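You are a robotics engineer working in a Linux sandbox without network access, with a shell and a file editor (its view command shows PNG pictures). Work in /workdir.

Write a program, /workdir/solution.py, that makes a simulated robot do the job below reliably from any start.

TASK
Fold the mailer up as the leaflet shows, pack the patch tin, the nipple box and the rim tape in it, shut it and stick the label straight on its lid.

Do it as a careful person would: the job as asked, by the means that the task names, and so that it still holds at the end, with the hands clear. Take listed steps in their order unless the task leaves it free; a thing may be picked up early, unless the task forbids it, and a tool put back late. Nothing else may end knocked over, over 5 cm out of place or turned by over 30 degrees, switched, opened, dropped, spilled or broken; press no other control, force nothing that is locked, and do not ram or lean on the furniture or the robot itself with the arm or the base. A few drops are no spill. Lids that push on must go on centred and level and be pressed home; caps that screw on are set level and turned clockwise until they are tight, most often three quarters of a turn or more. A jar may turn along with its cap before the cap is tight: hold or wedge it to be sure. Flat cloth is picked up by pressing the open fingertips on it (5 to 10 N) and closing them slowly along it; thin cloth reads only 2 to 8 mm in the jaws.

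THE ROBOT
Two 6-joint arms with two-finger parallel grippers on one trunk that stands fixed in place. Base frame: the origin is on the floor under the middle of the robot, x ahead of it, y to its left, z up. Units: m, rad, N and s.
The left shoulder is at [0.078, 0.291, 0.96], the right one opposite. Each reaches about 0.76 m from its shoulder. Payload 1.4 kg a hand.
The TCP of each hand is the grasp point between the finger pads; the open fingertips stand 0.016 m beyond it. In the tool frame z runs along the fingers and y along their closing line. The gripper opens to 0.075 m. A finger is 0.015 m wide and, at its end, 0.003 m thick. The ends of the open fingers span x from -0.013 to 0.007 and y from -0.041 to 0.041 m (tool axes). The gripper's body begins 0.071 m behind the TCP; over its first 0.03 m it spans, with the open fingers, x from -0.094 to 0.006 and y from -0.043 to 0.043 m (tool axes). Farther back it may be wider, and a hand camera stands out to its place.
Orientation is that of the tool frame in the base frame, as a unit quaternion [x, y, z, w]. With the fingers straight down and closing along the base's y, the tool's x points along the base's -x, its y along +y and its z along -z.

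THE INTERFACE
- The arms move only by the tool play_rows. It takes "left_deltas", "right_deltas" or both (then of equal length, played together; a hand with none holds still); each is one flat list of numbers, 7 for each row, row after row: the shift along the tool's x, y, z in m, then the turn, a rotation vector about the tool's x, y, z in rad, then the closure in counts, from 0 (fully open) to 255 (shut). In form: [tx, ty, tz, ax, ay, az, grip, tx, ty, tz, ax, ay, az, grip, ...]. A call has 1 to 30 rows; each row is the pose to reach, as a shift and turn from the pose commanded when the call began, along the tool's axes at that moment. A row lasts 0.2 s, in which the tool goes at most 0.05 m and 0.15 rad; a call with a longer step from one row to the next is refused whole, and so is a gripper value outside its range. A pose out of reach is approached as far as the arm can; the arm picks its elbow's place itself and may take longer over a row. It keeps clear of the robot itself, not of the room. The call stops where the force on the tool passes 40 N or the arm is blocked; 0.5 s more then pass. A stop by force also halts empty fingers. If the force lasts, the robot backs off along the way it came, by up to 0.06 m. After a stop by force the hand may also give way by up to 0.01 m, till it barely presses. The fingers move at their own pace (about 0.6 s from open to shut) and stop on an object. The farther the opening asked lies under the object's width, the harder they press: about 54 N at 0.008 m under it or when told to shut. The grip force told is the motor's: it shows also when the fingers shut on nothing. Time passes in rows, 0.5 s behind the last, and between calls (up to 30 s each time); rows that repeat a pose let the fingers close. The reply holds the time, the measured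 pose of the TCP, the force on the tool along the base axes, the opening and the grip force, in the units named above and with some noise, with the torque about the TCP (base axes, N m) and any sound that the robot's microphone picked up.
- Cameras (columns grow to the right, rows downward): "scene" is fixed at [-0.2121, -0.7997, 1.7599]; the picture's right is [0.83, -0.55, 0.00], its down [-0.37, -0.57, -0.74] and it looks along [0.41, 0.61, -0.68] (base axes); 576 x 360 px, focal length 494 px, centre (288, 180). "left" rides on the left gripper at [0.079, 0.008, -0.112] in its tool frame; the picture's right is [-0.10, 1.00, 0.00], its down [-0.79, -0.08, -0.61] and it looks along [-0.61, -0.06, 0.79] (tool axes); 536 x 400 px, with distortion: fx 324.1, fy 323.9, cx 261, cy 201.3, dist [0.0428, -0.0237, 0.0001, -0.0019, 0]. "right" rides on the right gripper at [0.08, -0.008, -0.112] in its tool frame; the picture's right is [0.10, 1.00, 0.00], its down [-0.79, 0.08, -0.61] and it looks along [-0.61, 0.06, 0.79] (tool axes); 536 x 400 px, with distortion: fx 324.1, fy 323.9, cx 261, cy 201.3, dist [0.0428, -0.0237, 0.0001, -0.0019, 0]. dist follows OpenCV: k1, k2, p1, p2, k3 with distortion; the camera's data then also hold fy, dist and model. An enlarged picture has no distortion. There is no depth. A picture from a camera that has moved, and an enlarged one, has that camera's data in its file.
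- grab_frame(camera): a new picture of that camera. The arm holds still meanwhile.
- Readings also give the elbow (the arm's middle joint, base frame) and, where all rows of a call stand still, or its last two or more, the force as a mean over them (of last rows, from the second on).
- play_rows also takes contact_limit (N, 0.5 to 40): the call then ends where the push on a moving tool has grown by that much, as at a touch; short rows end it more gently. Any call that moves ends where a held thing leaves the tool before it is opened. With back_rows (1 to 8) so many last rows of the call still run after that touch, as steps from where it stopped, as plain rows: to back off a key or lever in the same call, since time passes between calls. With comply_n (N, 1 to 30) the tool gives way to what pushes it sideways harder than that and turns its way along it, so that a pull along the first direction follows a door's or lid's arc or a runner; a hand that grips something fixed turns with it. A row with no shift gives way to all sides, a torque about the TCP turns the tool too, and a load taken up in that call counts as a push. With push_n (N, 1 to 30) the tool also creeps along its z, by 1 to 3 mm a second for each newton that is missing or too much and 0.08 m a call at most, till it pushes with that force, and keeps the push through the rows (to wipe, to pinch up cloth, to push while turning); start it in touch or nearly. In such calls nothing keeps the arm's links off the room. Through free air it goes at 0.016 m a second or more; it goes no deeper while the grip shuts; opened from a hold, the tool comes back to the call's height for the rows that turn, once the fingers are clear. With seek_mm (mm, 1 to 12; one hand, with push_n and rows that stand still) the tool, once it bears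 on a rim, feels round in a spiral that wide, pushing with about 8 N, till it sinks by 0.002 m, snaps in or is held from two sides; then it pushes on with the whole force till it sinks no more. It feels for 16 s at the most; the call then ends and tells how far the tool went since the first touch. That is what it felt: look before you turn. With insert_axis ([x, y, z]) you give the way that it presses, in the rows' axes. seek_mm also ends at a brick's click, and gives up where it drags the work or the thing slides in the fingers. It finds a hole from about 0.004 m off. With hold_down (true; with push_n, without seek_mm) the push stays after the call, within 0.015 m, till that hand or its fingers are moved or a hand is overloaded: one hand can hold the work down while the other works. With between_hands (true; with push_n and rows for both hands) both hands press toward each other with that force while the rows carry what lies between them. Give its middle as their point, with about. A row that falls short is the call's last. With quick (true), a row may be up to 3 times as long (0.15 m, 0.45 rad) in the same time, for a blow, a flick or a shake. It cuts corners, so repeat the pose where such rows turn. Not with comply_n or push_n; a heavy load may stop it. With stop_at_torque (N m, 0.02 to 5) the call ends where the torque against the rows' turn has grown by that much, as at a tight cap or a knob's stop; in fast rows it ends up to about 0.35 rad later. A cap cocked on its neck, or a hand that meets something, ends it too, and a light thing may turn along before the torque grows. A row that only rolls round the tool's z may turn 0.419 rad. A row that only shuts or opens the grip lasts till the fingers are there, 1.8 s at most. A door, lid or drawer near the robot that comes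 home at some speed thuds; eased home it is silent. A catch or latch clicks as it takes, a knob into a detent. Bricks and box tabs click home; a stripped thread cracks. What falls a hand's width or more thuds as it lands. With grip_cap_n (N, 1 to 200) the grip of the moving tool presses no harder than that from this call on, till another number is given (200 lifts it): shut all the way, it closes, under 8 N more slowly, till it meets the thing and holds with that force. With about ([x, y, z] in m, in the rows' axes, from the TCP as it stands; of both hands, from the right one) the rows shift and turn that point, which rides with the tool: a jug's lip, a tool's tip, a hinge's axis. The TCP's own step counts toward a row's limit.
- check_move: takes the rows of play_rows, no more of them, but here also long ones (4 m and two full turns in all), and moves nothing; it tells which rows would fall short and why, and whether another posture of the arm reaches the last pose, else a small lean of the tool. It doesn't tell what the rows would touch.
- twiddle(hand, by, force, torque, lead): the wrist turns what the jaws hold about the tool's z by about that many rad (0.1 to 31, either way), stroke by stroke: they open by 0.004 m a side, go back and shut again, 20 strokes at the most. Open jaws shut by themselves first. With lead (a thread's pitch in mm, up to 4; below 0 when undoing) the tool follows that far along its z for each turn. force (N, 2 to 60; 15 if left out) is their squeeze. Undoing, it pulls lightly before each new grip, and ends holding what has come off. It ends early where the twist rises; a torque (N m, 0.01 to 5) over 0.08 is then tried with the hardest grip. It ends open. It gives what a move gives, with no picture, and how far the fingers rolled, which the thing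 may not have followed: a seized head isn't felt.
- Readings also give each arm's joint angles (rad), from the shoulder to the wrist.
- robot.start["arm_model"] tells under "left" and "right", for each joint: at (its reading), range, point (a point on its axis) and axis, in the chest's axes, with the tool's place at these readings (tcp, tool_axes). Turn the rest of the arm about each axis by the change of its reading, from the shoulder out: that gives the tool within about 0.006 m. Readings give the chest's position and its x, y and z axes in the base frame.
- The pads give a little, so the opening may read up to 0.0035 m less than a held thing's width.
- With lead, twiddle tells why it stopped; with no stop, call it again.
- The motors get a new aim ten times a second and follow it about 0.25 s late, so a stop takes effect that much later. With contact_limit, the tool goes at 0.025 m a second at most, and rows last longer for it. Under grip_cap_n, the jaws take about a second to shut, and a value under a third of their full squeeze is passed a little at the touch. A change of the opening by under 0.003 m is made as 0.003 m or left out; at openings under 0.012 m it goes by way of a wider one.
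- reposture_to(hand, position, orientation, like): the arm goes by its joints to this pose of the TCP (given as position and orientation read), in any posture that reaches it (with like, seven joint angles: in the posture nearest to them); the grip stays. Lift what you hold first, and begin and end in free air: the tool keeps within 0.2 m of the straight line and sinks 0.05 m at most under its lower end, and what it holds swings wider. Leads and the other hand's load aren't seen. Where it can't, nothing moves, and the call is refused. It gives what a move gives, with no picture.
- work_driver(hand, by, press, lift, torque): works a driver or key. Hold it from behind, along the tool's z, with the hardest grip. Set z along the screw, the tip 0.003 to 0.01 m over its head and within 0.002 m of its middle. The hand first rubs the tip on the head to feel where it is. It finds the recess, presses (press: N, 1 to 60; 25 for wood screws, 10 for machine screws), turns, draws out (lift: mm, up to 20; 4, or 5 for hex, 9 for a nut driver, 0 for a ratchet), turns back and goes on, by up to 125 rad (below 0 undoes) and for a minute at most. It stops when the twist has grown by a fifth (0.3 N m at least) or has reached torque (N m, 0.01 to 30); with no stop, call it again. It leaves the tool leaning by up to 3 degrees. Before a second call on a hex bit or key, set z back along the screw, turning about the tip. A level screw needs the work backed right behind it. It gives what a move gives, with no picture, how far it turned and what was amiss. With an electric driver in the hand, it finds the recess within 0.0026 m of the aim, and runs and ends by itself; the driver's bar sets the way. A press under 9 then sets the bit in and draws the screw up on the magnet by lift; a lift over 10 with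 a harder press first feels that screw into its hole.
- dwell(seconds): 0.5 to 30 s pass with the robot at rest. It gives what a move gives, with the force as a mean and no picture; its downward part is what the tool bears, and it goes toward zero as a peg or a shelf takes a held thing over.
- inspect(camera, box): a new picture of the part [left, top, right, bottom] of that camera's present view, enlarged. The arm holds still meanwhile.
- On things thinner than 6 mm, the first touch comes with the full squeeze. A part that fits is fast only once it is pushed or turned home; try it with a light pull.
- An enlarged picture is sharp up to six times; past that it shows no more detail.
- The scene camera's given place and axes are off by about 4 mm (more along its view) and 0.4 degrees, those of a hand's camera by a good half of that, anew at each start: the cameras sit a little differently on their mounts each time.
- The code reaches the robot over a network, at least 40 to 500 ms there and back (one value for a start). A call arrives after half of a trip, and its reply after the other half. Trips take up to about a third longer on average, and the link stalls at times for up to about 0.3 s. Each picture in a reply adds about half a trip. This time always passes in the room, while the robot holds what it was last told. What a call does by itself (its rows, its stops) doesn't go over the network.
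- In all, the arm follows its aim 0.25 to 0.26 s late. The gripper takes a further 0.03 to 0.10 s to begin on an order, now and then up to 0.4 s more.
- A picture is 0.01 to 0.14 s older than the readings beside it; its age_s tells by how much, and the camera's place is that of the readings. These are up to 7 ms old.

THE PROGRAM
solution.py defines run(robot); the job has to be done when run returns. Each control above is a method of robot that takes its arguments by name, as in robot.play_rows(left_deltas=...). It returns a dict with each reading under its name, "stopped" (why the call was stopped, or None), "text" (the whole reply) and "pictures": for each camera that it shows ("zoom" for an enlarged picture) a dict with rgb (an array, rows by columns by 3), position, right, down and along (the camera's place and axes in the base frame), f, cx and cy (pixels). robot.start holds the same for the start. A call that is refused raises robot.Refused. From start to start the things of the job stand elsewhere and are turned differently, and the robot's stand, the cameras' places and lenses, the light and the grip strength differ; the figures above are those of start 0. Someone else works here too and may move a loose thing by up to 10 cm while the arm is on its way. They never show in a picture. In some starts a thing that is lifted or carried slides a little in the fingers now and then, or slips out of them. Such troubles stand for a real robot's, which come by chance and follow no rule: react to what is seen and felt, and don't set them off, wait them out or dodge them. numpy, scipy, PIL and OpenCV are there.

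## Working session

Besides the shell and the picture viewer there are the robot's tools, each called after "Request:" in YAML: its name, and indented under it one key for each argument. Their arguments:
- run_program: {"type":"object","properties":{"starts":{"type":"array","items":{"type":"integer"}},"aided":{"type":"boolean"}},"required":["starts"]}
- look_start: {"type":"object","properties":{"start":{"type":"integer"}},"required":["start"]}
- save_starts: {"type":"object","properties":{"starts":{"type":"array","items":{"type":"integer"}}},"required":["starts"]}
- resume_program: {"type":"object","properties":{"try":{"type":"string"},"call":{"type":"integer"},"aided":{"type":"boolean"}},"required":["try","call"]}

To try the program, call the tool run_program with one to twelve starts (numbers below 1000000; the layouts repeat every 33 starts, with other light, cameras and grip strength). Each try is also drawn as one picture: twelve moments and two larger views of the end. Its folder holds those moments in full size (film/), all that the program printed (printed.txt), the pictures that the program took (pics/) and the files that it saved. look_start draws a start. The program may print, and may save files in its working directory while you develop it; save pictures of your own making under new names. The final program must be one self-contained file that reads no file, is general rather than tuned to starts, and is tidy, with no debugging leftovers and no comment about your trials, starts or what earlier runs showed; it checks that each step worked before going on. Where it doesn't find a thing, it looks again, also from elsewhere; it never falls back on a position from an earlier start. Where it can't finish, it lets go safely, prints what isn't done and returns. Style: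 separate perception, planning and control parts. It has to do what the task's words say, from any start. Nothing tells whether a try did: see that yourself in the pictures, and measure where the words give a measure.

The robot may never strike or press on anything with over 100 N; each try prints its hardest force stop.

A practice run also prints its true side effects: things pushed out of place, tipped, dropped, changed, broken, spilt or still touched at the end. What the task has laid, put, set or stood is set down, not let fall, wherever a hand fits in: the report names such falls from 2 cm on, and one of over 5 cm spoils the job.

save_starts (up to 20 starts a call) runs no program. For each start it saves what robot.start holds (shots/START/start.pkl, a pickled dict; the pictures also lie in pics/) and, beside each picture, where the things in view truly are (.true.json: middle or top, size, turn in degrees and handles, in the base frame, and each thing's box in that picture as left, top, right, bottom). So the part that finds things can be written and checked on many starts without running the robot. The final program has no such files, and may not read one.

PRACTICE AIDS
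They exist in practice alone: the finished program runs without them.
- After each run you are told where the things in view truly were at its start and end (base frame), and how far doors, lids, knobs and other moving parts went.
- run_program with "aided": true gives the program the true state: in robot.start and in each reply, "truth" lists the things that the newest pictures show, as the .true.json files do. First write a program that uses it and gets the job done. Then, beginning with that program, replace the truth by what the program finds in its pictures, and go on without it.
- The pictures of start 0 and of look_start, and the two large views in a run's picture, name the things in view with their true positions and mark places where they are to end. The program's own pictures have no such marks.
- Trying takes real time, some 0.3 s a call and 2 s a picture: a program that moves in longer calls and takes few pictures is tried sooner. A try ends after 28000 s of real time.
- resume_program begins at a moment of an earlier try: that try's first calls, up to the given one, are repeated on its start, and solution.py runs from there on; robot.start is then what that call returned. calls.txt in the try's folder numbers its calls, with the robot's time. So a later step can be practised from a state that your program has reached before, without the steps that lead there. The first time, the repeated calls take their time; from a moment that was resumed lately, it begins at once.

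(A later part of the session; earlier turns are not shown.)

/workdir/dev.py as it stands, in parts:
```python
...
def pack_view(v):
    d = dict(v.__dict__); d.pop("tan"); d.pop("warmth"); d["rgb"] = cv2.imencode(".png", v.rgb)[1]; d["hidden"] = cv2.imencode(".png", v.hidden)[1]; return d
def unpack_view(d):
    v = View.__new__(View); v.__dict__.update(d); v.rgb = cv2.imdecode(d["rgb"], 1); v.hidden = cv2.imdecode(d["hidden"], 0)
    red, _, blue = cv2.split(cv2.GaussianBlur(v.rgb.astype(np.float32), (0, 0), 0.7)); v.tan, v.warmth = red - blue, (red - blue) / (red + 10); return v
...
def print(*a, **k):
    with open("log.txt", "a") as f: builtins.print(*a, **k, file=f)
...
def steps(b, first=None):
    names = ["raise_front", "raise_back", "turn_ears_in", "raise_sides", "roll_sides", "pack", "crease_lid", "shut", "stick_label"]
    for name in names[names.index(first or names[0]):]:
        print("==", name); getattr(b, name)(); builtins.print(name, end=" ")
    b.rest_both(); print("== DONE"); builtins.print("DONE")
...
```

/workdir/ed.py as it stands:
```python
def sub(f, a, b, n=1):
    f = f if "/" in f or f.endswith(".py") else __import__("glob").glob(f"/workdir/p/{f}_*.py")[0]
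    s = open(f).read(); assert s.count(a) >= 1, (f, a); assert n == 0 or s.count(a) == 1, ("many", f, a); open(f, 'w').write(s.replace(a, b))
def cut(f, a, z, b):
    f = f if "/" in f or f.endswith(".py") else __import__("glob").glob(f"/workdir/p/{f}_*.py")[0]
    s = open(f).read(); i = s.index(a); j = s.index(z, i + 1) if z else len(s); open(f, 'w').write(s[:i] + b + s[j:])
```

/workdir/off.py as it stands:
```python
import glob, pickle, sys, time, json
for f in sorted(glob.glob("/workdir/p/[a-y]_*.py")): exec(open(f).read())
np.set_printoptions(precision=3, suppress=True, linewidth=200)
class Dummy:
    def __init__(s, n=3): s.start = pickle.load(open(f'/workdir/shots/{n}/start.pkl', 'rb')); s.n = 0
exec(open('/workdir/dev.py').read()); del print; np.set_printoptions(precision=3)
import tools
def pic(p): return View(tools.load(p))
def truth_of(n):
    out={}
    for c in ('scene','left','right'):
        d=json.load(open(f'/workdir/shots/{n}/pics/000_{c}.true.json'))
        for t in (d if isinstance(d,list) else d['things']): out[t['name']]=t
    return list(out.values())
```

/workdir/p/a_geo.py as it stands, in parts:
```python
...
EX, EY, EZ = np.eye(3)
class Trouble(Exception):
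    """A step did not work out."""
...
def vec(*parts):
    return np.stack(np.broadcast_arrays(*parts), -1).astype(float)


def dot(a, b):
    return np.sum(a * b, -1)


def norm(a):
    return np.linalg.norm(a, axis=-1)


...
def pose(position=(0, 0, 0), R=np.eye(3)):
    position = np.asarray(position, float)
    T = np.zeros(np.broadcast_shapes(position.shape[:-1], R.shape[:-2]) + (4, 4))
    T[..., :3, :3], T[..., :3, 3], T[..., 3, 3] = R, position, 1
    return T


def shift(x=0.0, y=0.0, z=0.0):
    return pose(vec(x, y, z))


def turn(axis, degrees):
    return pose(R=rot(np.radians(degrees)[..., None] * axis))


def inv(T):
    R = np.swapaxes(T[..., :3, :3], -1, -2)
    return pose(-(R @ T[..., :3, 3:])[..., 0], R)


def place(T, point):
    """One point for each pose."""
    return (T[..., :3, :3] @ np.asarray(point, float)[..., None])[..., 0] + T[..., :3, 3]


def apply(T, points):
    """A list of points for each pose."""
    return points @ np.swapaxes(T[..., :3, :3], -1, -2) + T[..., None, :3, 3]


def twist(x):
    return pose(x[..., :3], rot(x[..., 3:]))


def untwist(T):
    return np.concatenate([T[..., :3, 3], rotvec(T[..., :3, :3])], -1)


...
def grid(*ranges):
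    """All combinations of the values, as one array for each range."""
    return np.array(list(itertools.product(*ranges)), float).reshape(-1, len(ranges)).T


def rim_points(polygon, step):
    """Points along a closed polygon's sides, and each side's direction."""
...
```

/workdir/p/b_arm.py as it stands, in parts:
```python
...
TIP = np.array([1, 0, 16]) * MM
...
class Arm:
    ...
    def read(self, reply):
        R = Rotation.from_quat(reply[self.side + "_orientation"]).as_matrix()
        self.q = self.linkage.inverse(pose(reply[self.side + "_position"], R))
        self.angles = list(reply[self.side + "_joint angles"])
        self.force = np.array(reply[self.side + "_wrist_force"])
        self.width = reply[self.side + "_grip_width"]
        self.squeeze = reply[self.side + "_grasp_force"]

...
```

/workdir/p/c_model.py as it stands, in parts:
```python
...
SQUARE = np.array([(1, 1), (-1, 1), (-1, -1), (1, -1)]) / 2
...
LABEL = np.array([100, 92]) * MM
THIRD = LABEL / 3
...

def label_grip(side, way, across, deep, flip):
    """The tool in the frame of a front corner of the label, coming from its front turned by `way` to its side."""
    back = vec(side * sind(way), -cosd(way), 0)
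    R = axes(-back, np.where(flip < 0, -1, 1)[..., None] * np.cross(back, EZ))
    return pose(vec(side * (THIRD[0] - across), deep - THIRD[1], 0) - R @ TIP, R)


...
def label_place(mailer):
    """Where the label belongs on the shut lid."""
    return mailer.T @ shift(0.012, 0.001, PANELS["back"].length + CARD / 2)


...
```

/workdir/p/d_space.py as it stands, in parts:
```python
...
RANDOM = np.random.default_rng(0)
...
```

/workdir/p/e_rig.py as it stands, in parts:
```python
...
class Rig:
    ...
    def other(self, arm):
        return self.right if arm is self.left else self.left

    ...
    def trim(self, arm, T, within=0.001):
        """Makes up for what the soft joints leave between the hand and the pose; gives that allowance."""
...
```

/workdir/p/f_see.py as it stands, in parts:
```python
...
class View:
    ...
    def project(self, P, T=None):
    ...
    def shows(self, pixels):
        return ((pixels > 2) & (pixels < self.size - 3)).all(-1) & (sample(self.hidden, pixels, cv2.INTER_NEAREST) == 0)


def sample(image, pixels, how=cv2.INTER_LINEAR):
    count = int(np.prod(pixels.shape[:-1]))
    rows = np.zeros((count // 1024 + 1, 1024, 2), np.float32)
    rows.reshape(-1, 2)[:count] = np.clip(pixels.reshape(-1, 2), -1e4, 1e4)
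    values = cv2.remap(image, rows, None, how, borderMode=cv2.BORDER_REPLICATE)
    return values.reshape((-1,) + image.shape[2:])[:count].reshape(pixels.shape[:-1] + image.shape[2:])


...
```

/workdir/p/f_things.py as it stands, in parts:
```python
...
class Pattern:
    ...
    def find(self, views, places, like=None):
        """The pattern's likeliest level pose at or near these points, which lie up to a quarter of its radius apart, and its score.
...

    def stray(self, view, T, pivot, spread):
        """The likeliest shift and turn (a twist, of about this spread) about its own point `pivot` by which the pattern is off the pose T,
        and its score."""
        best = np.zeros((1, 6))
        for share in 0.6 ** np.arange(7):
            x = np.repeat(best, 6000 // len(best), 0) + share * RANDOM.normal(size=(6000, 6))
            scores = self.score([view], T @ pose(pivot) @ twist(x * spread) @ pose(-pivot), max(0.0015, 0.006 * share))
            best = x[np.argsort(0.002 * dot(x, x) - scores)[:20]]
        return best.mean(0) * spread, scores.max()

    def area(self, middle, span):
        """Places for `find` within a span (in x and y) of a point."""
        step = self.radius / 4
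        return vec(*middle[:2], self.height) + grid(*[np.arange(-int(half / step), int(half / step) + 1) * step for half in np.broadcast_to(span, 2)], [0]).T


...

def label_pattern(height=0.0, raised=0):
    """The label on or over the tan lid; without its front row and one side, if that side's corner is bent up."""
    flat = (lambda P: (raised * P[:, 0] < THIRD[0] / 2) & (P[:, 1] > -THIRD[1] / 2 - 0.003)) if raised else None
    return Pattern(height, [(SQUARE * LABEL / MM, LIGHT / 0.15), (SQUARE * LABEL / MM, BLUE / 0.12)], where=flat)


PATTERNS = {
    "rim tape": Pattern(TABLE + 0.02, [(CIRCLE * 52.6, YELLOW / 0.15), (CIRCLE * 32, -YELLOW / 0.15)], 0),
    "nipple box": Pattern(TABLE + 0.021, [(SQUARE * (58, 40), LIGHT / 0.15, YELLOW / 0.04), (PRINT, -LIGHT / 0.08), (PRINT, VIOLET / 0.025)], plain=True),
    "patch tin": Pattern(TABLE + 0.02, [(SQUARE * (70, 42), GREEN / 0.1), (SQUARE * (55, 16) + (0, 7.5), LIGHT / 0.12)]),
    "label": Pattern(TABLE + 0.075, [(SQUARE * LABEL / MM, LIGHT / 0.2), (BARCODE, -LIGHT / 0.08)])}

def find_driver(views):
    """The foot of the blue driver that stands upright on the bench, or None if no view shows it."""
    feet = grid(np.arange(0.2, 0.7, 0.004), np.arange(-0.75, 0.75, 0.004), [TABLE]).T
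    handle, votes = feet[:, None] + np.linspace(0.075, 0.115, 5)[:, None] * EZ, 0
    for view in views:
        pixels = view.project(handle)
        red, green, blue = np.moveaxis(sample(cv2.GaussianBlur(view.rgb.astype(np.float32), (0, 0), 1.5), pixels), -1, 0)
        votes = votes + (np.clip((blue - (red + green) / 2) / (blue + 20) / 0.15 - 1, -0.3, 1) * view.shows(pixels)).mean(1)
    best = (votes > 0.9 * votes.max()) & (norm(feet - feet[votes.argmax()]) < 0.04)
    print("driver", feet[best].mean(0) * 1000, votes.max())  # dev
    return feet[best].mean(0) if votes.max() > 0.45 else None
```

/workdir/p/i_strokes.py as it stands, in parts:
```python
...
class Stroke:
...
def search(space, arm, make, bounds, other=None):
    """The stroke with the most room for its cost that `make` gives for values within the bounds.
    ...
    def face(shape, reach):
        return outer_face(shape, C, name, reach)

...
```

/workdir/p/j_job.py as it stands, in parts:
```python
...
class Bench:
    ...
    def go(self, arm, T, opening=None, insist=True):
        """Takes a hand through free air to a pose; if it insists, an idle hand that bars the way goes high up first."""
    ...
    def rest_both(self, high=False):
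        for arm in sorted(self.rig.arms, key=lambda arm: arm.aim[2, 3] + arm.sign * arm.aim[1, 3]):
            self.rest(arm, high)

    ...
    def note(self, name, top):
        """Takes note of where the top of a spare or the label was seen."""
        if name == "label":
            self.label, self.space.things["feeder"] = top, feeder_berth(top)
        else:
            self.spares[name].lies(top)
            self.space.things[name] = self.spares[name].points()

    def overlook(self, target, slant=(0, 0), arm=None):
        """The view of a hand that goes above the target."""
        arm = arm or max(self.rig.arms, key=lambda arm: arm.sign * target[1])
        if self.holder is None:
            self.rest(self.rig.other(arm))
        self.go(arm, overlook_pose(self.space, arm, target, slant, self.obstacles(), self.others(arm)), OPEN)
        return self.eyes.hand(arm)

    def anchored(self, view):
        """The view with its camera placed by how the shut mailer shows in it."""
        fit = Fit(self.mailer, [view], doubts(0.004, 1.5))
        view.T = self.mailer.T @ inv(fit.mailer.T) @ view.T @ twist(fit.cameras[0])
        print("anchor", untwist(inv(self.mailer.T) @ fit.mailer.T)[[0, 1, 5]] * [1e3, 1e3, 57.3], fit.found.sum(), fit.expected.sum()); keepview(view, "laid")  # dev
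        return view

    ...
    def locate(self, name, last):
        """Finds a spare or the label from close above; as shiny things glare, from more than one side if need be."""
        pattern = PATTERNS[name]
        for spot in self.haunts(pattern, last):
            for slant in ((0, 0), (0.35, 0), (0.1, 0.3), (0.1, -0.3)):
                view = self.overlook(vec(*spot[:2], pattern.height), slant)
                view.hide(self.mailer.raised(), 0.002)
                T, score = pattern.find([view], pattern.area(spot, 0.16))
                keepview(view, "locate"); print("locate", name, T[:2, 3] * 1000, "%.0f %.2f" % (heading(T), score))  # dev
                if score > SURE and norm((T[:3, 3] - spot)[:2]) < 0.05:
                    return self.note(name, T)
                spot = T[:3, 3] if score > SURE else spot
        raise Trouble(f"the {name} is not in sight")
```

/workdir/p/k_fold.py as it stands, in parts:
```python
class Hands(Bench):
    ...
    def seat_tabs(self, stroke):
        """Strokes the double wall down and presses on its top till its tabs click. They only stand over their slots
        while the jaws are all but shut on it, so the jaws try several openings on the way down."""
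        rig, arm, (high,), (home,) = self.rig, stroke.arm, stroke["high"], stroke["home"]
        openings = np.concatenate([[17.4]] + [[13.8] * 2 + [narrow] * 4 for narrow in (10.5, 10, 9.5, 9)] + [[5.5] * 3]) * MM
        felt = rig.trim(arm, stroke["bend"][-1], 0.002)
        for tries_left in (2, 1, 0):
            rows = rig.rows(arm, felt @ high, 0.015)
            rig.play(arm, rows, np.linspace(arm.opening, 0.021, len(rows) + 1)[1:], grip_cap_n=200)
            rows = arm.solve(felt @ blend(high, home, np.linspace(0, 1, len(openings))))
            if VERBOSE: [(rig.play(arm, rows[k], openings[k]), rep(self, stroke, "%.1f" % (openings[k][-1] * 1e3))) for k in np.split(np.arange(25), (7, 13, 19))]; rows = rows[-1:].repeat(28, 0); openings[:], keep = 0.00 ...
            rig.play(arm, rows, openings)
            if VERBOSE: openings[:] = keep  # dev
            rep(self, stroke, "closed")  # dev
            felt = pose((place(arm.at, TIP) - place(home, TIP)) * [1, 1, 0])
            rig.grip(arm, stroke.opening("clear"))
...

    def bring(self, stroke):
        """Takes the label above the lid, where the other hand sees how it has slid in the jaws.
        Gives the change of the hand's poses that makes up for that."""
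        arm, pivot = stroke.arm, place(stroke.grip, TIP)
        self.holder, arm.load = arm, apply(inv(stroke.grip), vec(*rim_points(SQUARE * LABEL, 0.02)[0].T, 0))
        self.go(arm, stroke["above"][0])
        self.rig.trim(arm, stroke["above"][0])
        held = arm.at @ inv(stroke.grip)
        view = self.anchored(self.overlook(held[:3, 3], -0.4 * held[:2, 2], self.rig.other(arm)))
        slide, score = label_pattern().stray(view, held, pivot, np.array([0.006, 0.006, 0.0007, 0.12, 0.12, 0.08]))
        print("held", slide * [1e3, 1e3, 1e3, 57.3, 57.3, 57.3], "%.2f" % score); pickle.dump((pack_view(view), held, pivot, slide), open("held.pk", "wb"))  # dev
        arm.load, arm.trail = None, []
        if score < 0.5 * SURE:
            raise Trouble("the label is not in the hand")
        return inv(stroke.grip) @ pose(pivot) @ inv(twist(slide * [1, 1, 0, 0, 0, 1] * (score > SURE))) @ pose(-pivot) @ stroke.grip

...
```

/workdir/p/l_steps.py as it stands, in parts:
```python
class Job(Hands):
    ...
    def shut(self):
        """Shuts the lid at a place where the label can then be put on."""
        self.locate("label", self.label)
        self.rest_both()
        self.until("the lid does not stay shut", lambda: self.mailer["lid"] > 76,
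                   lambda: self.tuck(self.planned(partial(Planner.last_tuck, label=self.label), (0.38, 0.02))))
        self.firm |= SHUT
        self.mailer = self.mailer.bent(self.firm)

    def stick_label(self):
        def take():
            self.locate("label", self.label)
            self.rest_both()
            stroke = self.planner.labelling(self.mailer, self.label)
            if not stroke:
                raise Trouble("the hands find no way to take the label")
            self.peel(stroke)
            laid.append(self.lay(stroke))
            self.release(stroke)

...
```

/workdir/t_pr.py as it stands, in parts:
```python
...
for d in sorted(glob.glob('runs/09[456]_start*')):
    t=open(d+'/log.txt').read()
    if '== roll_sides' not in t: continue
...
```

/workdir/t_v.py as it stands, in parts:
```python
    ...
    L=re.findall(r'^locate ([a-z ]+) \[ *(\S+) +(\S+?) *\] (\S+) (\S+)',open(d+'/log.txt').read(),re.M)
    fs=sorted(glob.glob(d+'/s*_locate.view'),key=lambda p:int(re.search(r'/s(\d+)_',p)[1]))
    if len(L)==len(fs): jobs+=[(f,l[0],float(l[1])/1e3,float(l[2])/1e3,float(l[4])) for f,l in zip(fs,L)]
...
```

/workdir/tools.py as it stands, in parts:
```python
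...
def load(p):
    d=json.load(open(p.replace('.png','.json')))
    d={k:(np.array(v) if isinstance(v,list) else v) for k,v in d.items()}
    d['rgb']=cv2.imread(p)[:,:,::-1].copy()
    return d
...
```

```bash
cd /workdir && cat p/a_geo.py | grep -n "^def \|^[A-Z].* = \|^import\|^from" | cut -c1-140; grep -n "def note" -A16 p/j_job.py; cat p/g_eyes.py
```

```text
6:import contextlib
7:import copy
8:import itertools
9:import re
10:from functools import lru_cache, partial
12:import cv2
13:import numpy as np
14:from scipy.spatial import cKDTree
15:from scipy.spatial.distance import cdist
16:from scipy.spatial.transform import Rotation
18:MM = 0.001
19:EX, EY, EZ = np.eye(3)
32:def vec(*parts):
36:def dot(a, b):
40:def norm(a):
44:def unit(a):
48:def sind(degrees):
52:def cosd(degrees):
56:def rot(turn):
61:def rotvec(R):
65:def pose(position=(0, 0, 0), R=np.eye(3)):
72:def shift(x=0.0, y=0.0, z=0.0):
76:def turn(axis, degrees):
80:def inv(T):
85:def place(T, point):
90:def apply(T, points):
95:def twist(x):
99:def untwist(T):
103:def axes(z, toward):
111:def heading(T):
115:def wrap(degrees, period=360):
119:def gap(A, B):
125:def blend(A, B, share):
129:def grid(*ranges):
134:def rim_points(polygon, step):
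144:def inside(polygon, points):
154:def block_points(T, size, step=0.015):
161:def settle(misses, x, soft, rounds=3):
148:    def note(self, name, top):
149-        """Takes note of where the top of a spare or the label was seen."""
150-        if name == "label":
151-            self.label, self.space.things["feeder"] = top, feeder_berth(top)
152-        else:
153-            self.spares[name].lies(top)
154-            self.space.things[name] = self.spares[name].points()
155-
156-    def overlook(self, target, slant=(0, 0), arm=None):
157-        """The view of a hand that goes above the target."""
158-        arm = arm or max(self.rig.arms, key=lambda arm: arm.sign * target[1])
159-        if self.holder is None:
160-            self.rest(self.rig.other(arm))
161-        self.go(arm, overlook_pose(self.space, arm, target, slant, self.obstacles(), self.others(arm)), OPEN)
162-        return self.eyes.hand(arm)
163-
164-    def anchored(self, view):

class Eyes:
    """Takes pictures and gives each its camera's true pose and a mask of the arms."""

    def __init__(self, rig):
        self.rig = rig
        self.wide = View(rig.robot.start["pictures"]["scene"])
        self.scene_error = np.eye(4)
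        self.scene_doubt = np.r_[0.004, 0.004, 0.008, [0.007] * 3]
        for arm in rig.arms:
            view = View(rig.robot.start["pictures"].get(arm.side) or self.grab(arm.side))
            arm.mount = inv(arm.linkage.forward(arm.q)[0]) @ view.T

    def grab(self, camera):
        return self.rig.robot.grab_frame(camera=camera)["pictures"][camera]

    def zoom(self, camera, pixels, size):
        """An enlarged picture of the part around these pixels."""
        low, high = pixels.min(0), pixels.max(0)
        half = size * np.clip(((high - low) / size).max() / 2, 0.085, 0.5)
        middle = np.clip((low + high) / 2, half, size - half)
        box = [int(round(value)) for value in (*(middle - half), *(middle + half))]
        return self.rig.robot.inspect(camera=camera, box=box)["pictures"]["zoom"]

    def scene(self, points=None, spare=0.02):
        """The scene camera's picture, enlarged round the points if there are any."""
        if points is None:
            view = View(self.grab("scene"))
        else:
            around = (points[:, None] + spare * np.vstack([np.eye(3), -np.eye(3)])).reshape(-1, 3)
            view = View(self.zoom("scene", self.wide.project(around, self.scene_error @ self.wide.T), self.wide.size))
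        view.T, view.doubt = self.scene_error @ view.T, self.scene_doubt
        for arm in self.rig.arms:
            view.hide(arm_parts(arm, arm.q, arm.width), 0.008)
        return view

    def correct_scene(self, view, error):
        """Takes note of by how much the scene camera was off in this view."""
        self.scene_error = view.T @ twist(error) @ inv(view.T) @ self.scene_error
        self.scene_doubt = np.full(6, 0.0003)

    def hand(self, arm):
        view, other = View(self.grab(arm.side)), self.rig.other(arm)
        view.q = arm.linkage.inverse(view.T @ inv(arm.mount))
        view.T = arm.camera(view.q)
        view.hide([apply(arm.true(view.q), part) for part in hand_parts(arm.width)[:5]])
        view.hide(arm_parts(other, other.q, other.width), 0.008)
        return view
```

```bash
cd /workdir && cat > t_h.py <<'E'
exec(open('off.py').read())
def drooping(points, side, bends):
    """Points of the label as it hangs from a front corner, for each set of bends: of the front row in its three columns,
    then between the columns, from the held side on."""
    column, row = np.digitize(-side * points[:, 0], np.array([-0.5, 0.5]) * THIRD[0]), 1 * (points[:, 1] > -THIRD[1] / 2)
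    def hinge(spot, axis, angle):
        return pose(spot) @ turn(axis, angle) @ pose(-spot)
    fronts = hinge(-THIRD[1] / 2 * EY, EX, bends[:, :3])
    strips = [inv(fronts[:, 0])]
    for x, angle in zip((0.5, -0.5), bends[:, 3:].T):
        strips.append(strips[-1] @ hinge(side * x * THIRD[0] * EX, EY, -side * angle))
    strips = np.stack(strips, 1)
    tiles = np.stack([strips @ fronts, strips], 2)
    out = np.empty((len(bends), len(points), 3))
    for c in range(3):
        for r in range(2):
            k = (column == c) & (row == r); out[:, k] = apply(tiles[:, c, r], points[k])
    return out
def ink(view, T, blur):
    scale = view.f[0] / norm(T[:3, 3] - view.T[:3, 3])
    grey = cv2.GaussianBlur(view.rgb.mean(2).astype(np.float32), (0, 0), 0.7)
    paper = cv2.morphologyEx(grey, cv2.MORPH_CLOSE, np.ones((int(0.007 * scale) | 1,) * 2))
    return cv2.GaussianBlur(1 - (grey + 10) / (paper + 10), (0, 0), blur * scale)
def fit(flat, T, view, held, pivot, side):
    spread = np.array([0.006, 0.006, 0.002, 0.02, 0.02, 0.08, 8, 8, 8, 12, 12]); mean = np.r_[np.zeros(6), 10, 0, 0, 15, 5]
    best = np.zeros((1, 11))
    for share in 0.7 ** np.arange(12):
        blur = max(0.004 * share, 0.0008)
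        points = grid(np.arange(-0.044, 0.044, max(1.3*blur,0.002)), np.arange(-0.042, 0.04, max(1.3*blur,0.002)), [0]).T
        known = sample(ink(flat, T, blur), flat.project(apply(T, points)))
        x = np.repeat(best, 1500 // len(best), 0) + share * RANDOM.normal(size=(1500, 11))
        v = mean + x * spread
        P = apply(held @ pose(pivot) @ twist(v[:, :6]) @ pose(-pivot), drooping(points, side, v[:, 6:]))
        px = view.project(P); seen = sample(ink(view, held, blur), px); w = view.shows(px)
        a, b = (w * (z - (z * w).sum(1, keepdims=True) / w.sum(1, keepdims=True).clip(1)) for z in (seen, known))
        scores = dot(a, b) / (norm(a) * norm(b) + 1e-6)
        best = x[np.argsort(0.002 * dot(x, x) - scores)[:20]]
    return mean + best.mean(0) * spread, scores.max(), px[scores.argmax()], known
ims=[]
np.set_printoptions(precision=1)
for d in sorted(glob.glob('runs/096_start*/held.pk')):
    v,held,pivot,slide=pickle.load(open(d,'rb')); v=unpack_view(v); D=d[:-8]
    t=open(D+'/log.txt').read(); t=t[t.index('== stick_label'):]
    n=int(re.search(r's(\d+)_peeled',' '.join(sorted(glob.glob(D+'/s*_peeled.png'))))[1])
    k=max(k for k in (int(re.search(r's(\d+)_loc',f)[1]) for f in glob.glob(D+'/s*_locate.view')) if k<n)
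    flat=unpack_view(pickle.load(open(f'{D}/s{k}_locate.view','rb')))
    m=re.findall(r'locate label \[\s*(\S+)\s+(\S+)\s*\] (\S+)',t[:t.index('peel')])[-1]; p=PATTERNS['label']
    T,_=p.find([flat],p.area(vec(float(m[0])/1e3,float(m[1])/1e3,0),0.02),turn(EZ,float(m[2])))
    t0=time.time(); x,s,px,known=fit(flat,T,v,held,pivot,np.sign(pivot[0]))
    print(D[-2:],int(np.sign(pivot[0])),x*np.r_[1e3,1e3,1e3,57.3,57.3,57.3,np.ones(5)],'%.2f'%s,re.search(r'laid (\[.*)',t)[1].replace(' 0. ','').replace('  ',' '),'%.1fs'%(time.time()-t0))
    c=px.mean(0); im=cv2.warpAffine(v.rgb[:,:,::-1],np.array([[2,0,200-2*c[0]],[0,2,200-2*c[1]]]),(400,400))
    for q in px[known>0.2]: cv2.circle(im,tuple(np.int32(2*(q-c)+200).tolist()),1,(0,0,255),-1)
    ims.append(im)
cv2.imwrite('v/a.png',np.vstack([np.hstack(ims[i:i+5]) for i in (0,5)]))
E
python3 t_h.py
```

```text
36 -1 [-5.3  4.8 -2.1 -0.8 -0.2 -1.5 13.6  1.6 -0.1  6.4  1.4] 0.97 [ 3. -1.5   1.1] 0.60 2.9sTraceback (most recent call last):
  File "/workdir/t_h.py", line 50, in <module>
    print(D[-2:],int(np.sign(pivot[0])),x*np.r_[1e3,1e3,1e3,57.3,57.3,57.3,np.ones(5)],'%.2f'%s,re.search(r'laid (\[.*)',t)[1].replace(' 0. ','').replace('  ',' '),'%.1fs'%(time.time()-t0))
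                                                                                                ~~~~~~~~~~~~~~~~~~~~~~~~~~~^^^
TypeError: 'NoneType' object is not subscriptable
```

View /workdir/v/a.png

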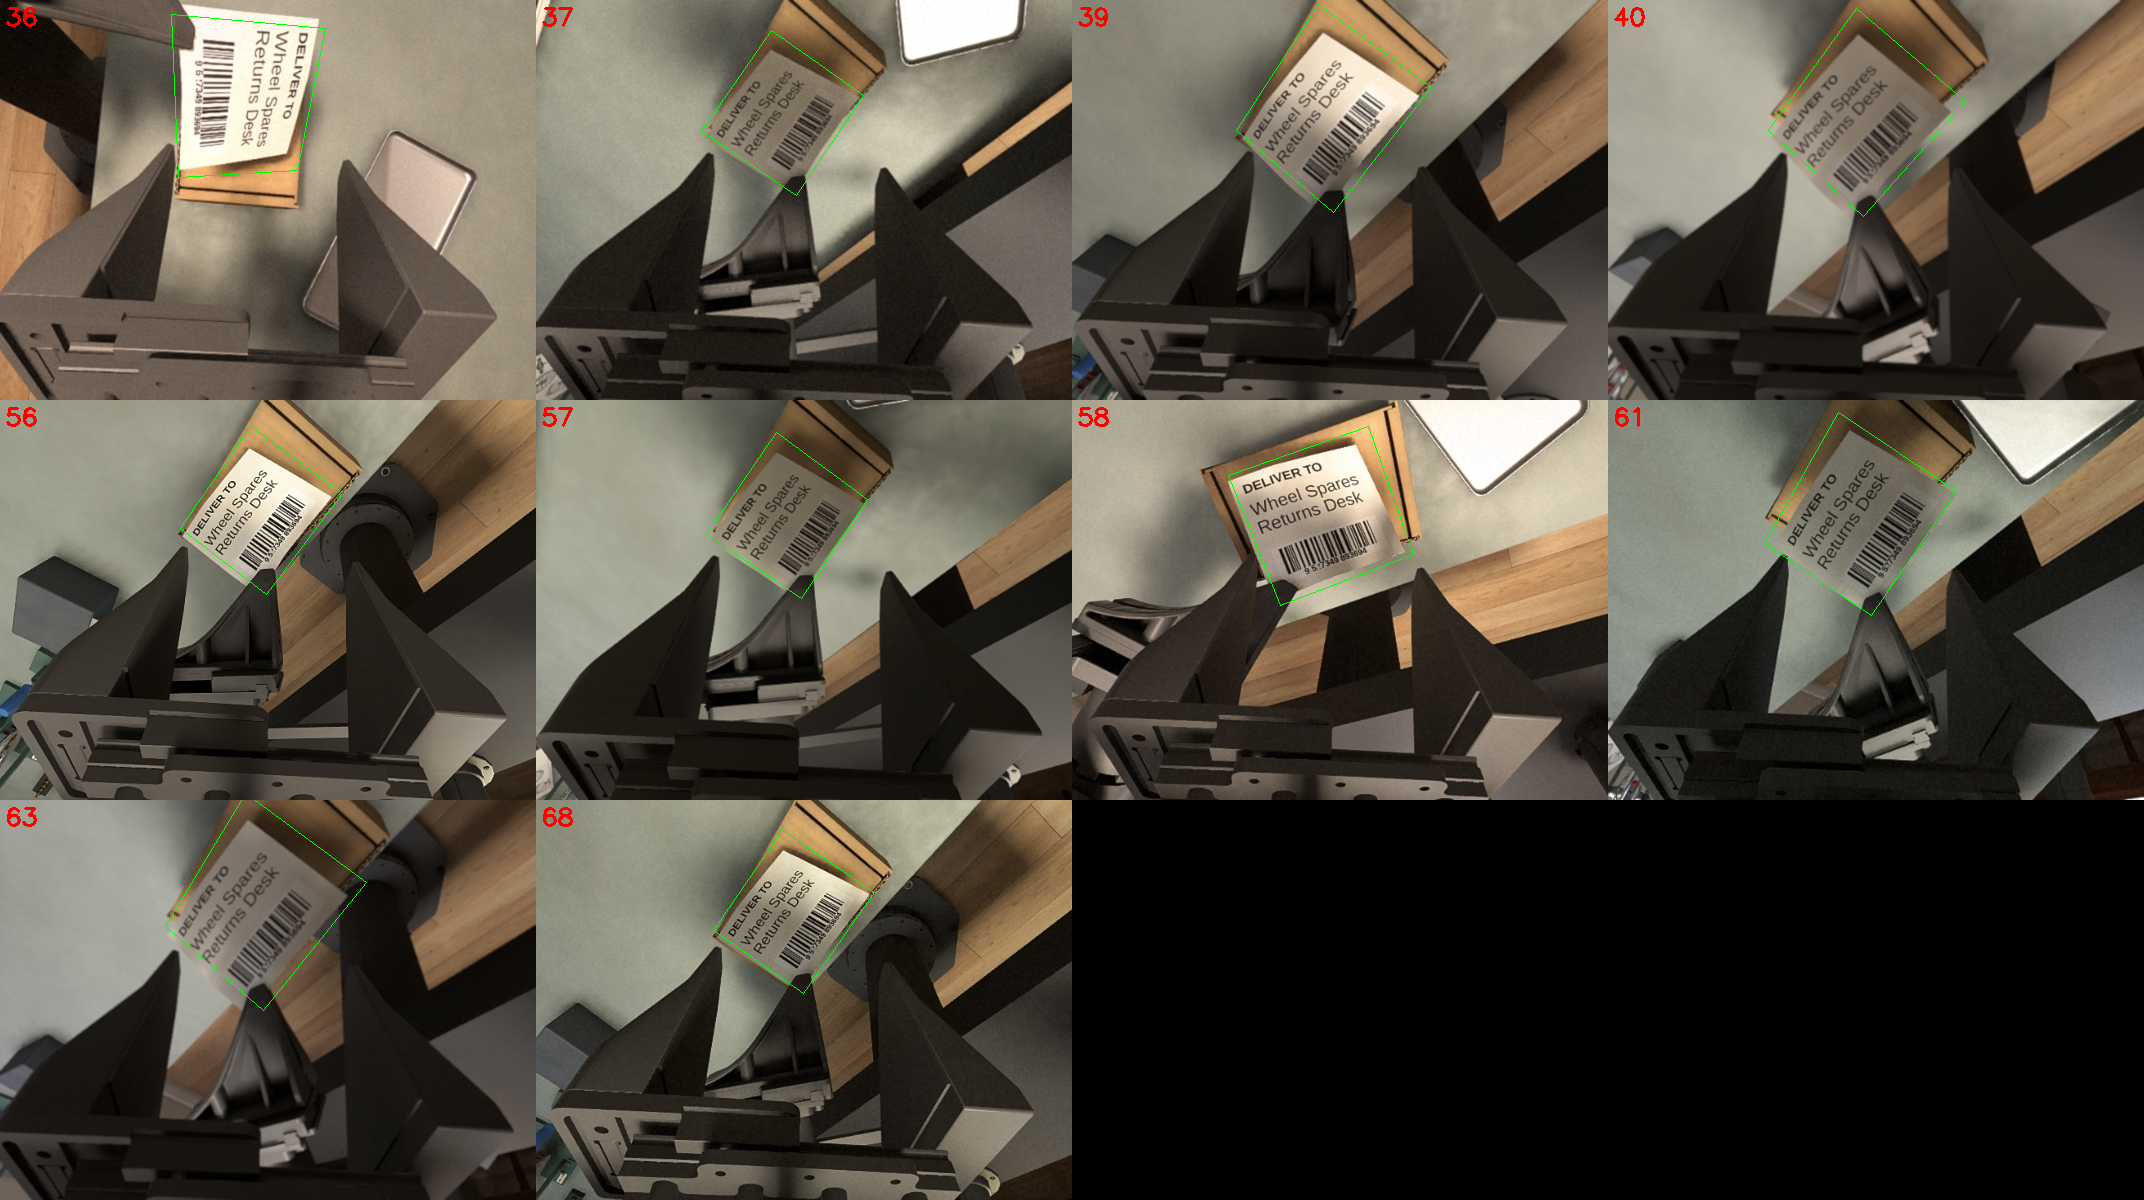

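```bash
cd /workdir && python3 - <<'E'
s=open('t_h.py').read()
i=s.index("    print(D[-2:]"); j=s.index("    c=px.mean(0)")
s=s[:i]+'''    m=re.search(r'laid \\[(.*)\\]',t); laid=np.array(m[1].split(),float) if m else np.zeros(6)
    hs=float(re.search(r'held \\[.*\\] (\\S+)',t)[1])
    about=lambda z: pose(pivot)@twist(z*[1,1,0,0,0,1])@pose(-pivot); U=np.array([1e3,1e3,1e3,57.3,57.3,57.3])
    raw=untwist(twist(laid/U)@about(slide*(hs>=0.46)))*U; pred=untwist(about(x[:6]))*U
    print(D[-2:],x*np.r_[U,np.ones(5)],'%.2f'%s,'raw',raw[[0,1,5]],'raw-pred',(raw-pred)[[0,1,5]], re.search(r'peel \\w+ None \\[(.*?)\\]',t)[1].split(',')[-2:])
'''+s[j:]
open('t_h.py','w').write(s)
E
python3 t_h.py | tr -s ' '
```

```text
36 [-5.3 4.8 -2.1 -0.8 -0.2 -1.5 13.6 1.6 -0.1 6.4 1.4] 0.97 raw [-1.1 1.9 -1.1] raw-pred [ 3.3 -1.9 0.4] [' 17', ' 36']
37 [-2.6 4.6 -0.1 -1.7 0.6 0.1 14. 2.8 -1.7 5.3 2.9] 0.97 raw [0. 0. 0.] raw-pred [ 2.6 -4.7 -0.1] [' 12', ' 38']
39 [-7.4 6.4 -0.5 -0.5 -0.9 -0.2 15.1 5. 7.4 8.3 0.8] 0.98 raw [-1.5 1.5 1.1] raw-pred [ 5.8 -4.8 1.3] [' 22', ' 18']
40 [-9.4 5.9 -0.3 -0.6 -1.4 -1. 13.4 -0.9 -0.8 9.3 -0.1] 0.97 raw [-2.6 4.5 0.3] raw-pred [ 6.1 -0.7 1.3] [' 24', ' 25']
56 [-5.3 6.8 0.6 -0.4 -0.4 1.1 15.8 1.1 -1. 8.9 -1.6] 0.99 raw [-1.5 3.7 1.8] raw-pred [ 4.6 -3.7 0.8] [' 17', ' 24']
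57 [-3.4 3.1 0. -1.1 -0.4 -0.8 14.6 1.9 2.5 7.1 -0.3] 0.98 raw [ 3.6 1.5 -1.3] raw-pred [ 6.4 -1.2 -0.5] [' 7', ' 39']
58 [-3.9 6.5 -1.3 -0.6 0.2 0. 15.4 7.6 0.8 7.4 2.6] 0.98 raw [2.6 1.4 0.5] raw-pred [ 6.5 -5.2 0.5] [' 21', ' 18']
61 [-1.7 1.4 -1. 0.4 0.8 -1.1 14.9 2.5 5.1 3.3 7.1] 0.99 raw [5.9 0.6 1.3] raw-pred [ 6.9 -0.1 2.4] [' 22', ' 31']
63 [-11.3 7.1 0.6 1. -0.2 -0.7 15.7 5.2 3.7 5.9 2.7] 0.97 raw [-5.5 4.3 0.7] raw-pred [ 5.4 -2.4 1.4] [' 26', ' 21']
68 [-2.5 5.2 -0.5 -0.4 -0.6 -0.1 15.8 3.4 1.9 7.9 1.8] 0.98 raw [2.2 2.3 1.7] raw-pred [ 4.7 -2.9 1.8] [' 16', ' 30']
```

```bash
cd /workdir && cat ed.py | head -20 && python3 - <<'E'
from ed import *
cut('p/f_things.py','    def stray(self','    def area(self','')
sub('p/f_things.py','''def find_driver(views):''','''class Face:
    """The print on the label, from a view that shows it lying flat at the pose T; finer from step to step."""

    SHARES = 0.72 ** np.arange(-1, 12)
    HANGING = np.array([0, 0, 0, 0, 0, 0, 15, 2, 2, 7, 2]), np.array([0.008, 0.008, 0.0015, 0.015, 0.015, 0.1, 4, 4, 4, 4, 4])

    def __init__(self, view, T):
        self.steps = []
        for blur in np.maximum(0.004 * self.SHARES, 0.0008):
            points = grid(*(np.arange(-half, half, max(1.2 * blur, 0.002)) for half in LABEL / 2 - 0.005), [0]).T
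            self.steps.append((blur, points, sample(self.ink(view, T, blur), view.project(apply(T, points)))))

    @staticmethod
    def ink(view, T, blur):
        """By how much thin strokes are darker than the paper round them."""
        scale = view.f[0] / norm(T[:3, 3] - view.T[:3, 3])
        grey = cv2.GaussianBlur(view.rgb.mean(2).astype(np.float32), (0, 0), 0.7) + 10
        paper = cv2.morphologyEx(grey, cv2.MORPH_CLOSE, np.ones((int(0.007 * scale) | 1,) * 2))
        return cv2.GaussianBlur(1 - grey / paper, (0, 0), blur * scale)

    def slide(self, view, T, pivot):
        """How far the label, hanging from its point `pivot`, has slid from the pose T within its plane; also how well the print matches."""
        (usual, spread), best = self.HANGING, np.zeros((1, 11))
        for share, (blur, points, known) in zip(self.SHARES, self.steps):
            x = np.repeat(best, 1500 // len(best), 0) + share * RANDOM.normal(size=(1500, 11))
            moves, bends = np.split(usual + x * spread, [6], 1)
            pixels = view.project(apply(T @ pose(pivot) @ twist(moves) @ pose(-pivot), drooping(points, np.sign(pivot[0]), bends)))
            shown = view.shows(pixels)
            a, b = (shown * (ink - (ink * shown).sum(1, keepdims=True) / shown.sum(1, keepdims=True).clip(1))
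                    for ink in (sample(self.ink(view, T, blur), pixels), known))
            scores = dot(a, b) / (norm(a) * norm(b) + 1e-6) * np.minimum(shown.mean(1) / 0.6, 1)
            best = x[np.argsort(0.002 * dot(x, x) - scores)[:20]]
        return pose(pivot) @ twist((best.mean(0) * spread)[:6] * [1, 1, 0, 0, 0, 1]) @ pose(-pivot), scores.max()


def find_driver(views):''')
sub('c','''def label_grip(''','''def drooping(points, side, bends):
    """Points of the label as it hangs from a front corner, for each set of bends: those of the front row in its three columns,
    then those between the columns, all from the held side on."""
    def hinge(spot, axis, angle):
        return pose(spot) @ turn(axis, angle) @ pose(-spot)

    fronts = hinge(-THIRD[1] / 2 * EY, EX, bends[:, :3])
    columns = [inv(fronts[:, 0])]
    for x, angle in zip((0.5, -0.5), bends[:, 3:].T):
        columns.append(columns[-1] @ hinge(side * x * THIRD[0] * EX, EY, -side * angle))
    tiles = [T for index, column in enumerate(columns) for T in (column @ fronts[:, index], column)]
    tile = 2 * np.digitize(-side * points[:, 0] / THIRD[0], (-0.5, 0.5)) + (points[:, 1] > -THIRD[1] / 2)
    hanging = np.empty((len(bends), len(points), 3))
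    for index, T in enumerate(tiles):
        hanging[:, tile == index] = apply(T, points[tile == index])
    return hanging


def label_grip(''')
sub('j','''                    return self.note(name, T)
''','''                    self.note(name, T)
                    return view
''')
sub('j','''"""Finds a spare or the label from close above; as shiny things glare, from more than one side if need be."""''','''"""Finds a spare or the label from close above; as shiny things glare, from more than one side if need be. Gives the view."""''')
cut('k','    def bring(self','        for tries_left in (2, 1, 0):\n            for T in way','''    def bring(self, stroke, face):
        """Takes the label above the lid, where the other hand sees how it has slid in the jaws.
        Gives the change of the hand's poses that makes up for that."""
        arm = stroke.arm
        self.holder, arm.load = arm, apply(inv(stroke.grip), vec(*rim_points(SQUARE * LABEL, 0.02)[0].T, 0))
        self.go(arm, stroke["above"][0])
        self.rig.trim(arm, stroke["above"][0])
        held = arm.at @ inv(stroke.grip)
        view = self.anchored(self.overlook(held[:3, 3], -0.4 * held[:2, 2], self.rig.other(arm)))
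        slide, score = face.slide(view, held, place(stroke.grip, TIP))
        print("held", untwist(slide) * [1e3, 1e3, 1e3, 57.3, 57.3, 57.3], "%.2f" % score); pickle.dump((pack_view(view), held, place(stroke.grip, TIP), slide), open("held.pk", "wb"))  # dev
        arm.load, arm.trail = None, []
        if score < 0.7:
            raise Trouble("the label is not in the hand")
        return inv(stroke.grip) @ inv(slide) @ stroke.grip

    def lay(self, stroke, face):
        """Lays the held label on the lid; gives its pose as the other hand sees it.
        The glue may take at once, so only a label that lies badly is lifted and laid anew."""
        rig, arm, goal = self.rig, stroke.arm, label_place(self.mailer)
        way = np.concatenate([stroke["above"], stroke["lay"]]) @ self.bring(stroke, face)
''')
sub('l','''            self.locate("label", self.label)
            self.rest_both()
            stroke''','''            view = self.locate("label", self.label)
            self.rest_both()
            stroke''')
sub('l','self.lay(stroke)','self.lay(stroke, Face(view, self.label))')
sub('p/f_things.py','''def label_pattern(height=0.0, raised=0):
    """The label on or over the tan lid;''','''def label_pattern(height, raised):
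    """The label on the tan lid;''')
s=open('t_h.py').read()
i=s.index('def drooping'); j=s.index('ims=[]'); k=s.index('    t0=time.time(); x,s')
s=s[:i]+s[j:k]+'''    face=Face(flat,T); t0=time.time(); S,sc=face.slide(v,held,pivot); U=np.array([1e3,1e3,1e3,57.3,57.3,57.3]); out=[]
    for x,y,a in ((.015,.012,10),(-.018,.01,-15),(.005,-.02,20)):
        E=pose(pivot)@shift(x,y)@turn(EZ,a)@pose(-pivot); S2,s2=face.slide(v,held@E,pivot); out.append('%s %.2f'%((untwist(inv(S)@E@S2)*U)[[0,1,5]],s2))
    none=[face.slide(v,held@shift(*z),pivot)[1] for z in ((.11,0),(0,-.1))]
    print(D[-2:],(untwist(S)*U)[[0,1,5]],'%.2f'%sc,*out,'none %.2f %.2f'%tuple(none),'%.0fs'%(time.time()-t0))
'''
open('t_h2.py','w').write(s)
E
sed -n '/def lay(/,/way = goal/p' p/k_fold.py | head -12; python3 t_h2.py | tr -s ' '
```

```text
def sub(f, a, b, n=1):
    f = f if "/" in f or f.endswith(".py") else __import__("glob").glob(f"/workdir/p/{f}_*.py")[0]
    s = open(f).read(); assert s.count(a) >= 1, (f, a); assert n == 0 or s.count(a) == 1, ("many", f, a); open(f, 'w').write(s.replace(a, b))
def cut(f, a, z, b):
    f = f if "/" in f or f.endswith(".py") else __import__("glob").glob(f"/workdir/p/{f}_*.py")[0]
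    s = open(f).read(); i = s.index(a); j = s.index(z, i + 1) if z else len(s); open(f, 'w').write(s[:i] + b + s[j:])
    def lay(self, stroke, face):
        """Lays the held label on the lid; gives its pose as the other hand sees it.
        The glue may take at once, so only a label that lies badly is lifted and laid anew."""
        rig, arm, goal = self.rig, stroke.arm, label_place(self.mailer)
        way = np.concatenate([stroke["above"], stroke["lay"]]) @ self.bring(stroke, face)
        for tries_left in (2, 1, 0):
            for T in way:
                rig.move(arm, T, speed=0.025, spin=0.2)
                rig.trim(arm, T)
            seen, score = self.sight_label(self.eyes.hand(rig.other(arm)), stroke.side)
            lshot(self, "laid", goal[:3, 3], w=0.11); print("laid", untwist(inv(goal) @ seen) * [1e3, 1e3, 1e3, 0, 0, 57.3], "%.2f" % score)  # dev
            if not tries_left or score < SURE or sits_well(seen, self.mailer):
36 [-4.6 3.6 -1.7] 0.96 [-0.4 -0.2 -0.1] 0.96 [-0.1 -0. -0.1] 0.96 [-0.1 -0.1 0.1] 0.96 none 0.18 0.47 20s
37 [-2.6 4.7 0.2] 0.97 [-0.1 0.1 0.1] 0.97 [0.1 0. 0.1] 0.97 [0.1 0.1 0.1] 0.97 none 0.21 0.36 19s
39 [-7.3 6.3 -0.3] 0.98 [-0. 0.1 -0.1] 0.98 [ 0.2 -0.7 -0.5] 0.97 [0.1 0. 0.2] 0.98 none 0.19 0.43 19s
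40 [-8.5 5.3 -1.3] 0.97 [0. 0.1 0.2] 0.97 [-0.2 0.5 0.1] 0.97 [ 0. -0.1 -0.1] 0.97 none 0.27 0.38 19s
56 [-6. 7.4 0.9] 0.98 [-0. -0.2 -0.3] 0.98 [-0.1 0.2 0.1] 0.99 [ 0. 0.1 -0. ] 0.98 none 0.23 0.22 18s
57 [-2.4 2.6 -0.6] 0.98 [-0.4 0.1 -0. ] 0.98 [-0.4 0.1 -0.3] 0.98 [-0.1 -0.1 -0. ] 0.98 none 0.22 0.30 18s
58 [-3.8 6.4 0. ] 0.98 [-0.1 0.2 -0.1] 0.98 [-0.2 -0.2 -0.3] 0.98 [-0.2 0.1 0.1] 0.98 none 0.26 0.30 17s
61 [-1. 1. -0.8] 0.99 [0.1 0.1 0.1] 0.99 [ 0.1 0. -0. ] 0.99 [ 0.1 -0.1 0.1] 0.99 none 0.25 0.39 18s
63 [-11.1 6.8 -0.8] 0.97 [-0. 0.3 -0.1] 0.97 [ 0.3 -0.1 0.1] 0.97 [ 0.1 -0.2 0.2] 0.97 none 0.25 0.39 18s
68 [-2.4 5.2 -0.3] 0.98 [0.3 0.4 0.1] 0.98 [-0. -0. -0.1] 0.98 [0.1 0.1 0.3] 0.98 none 0.15 0.41 18s
```

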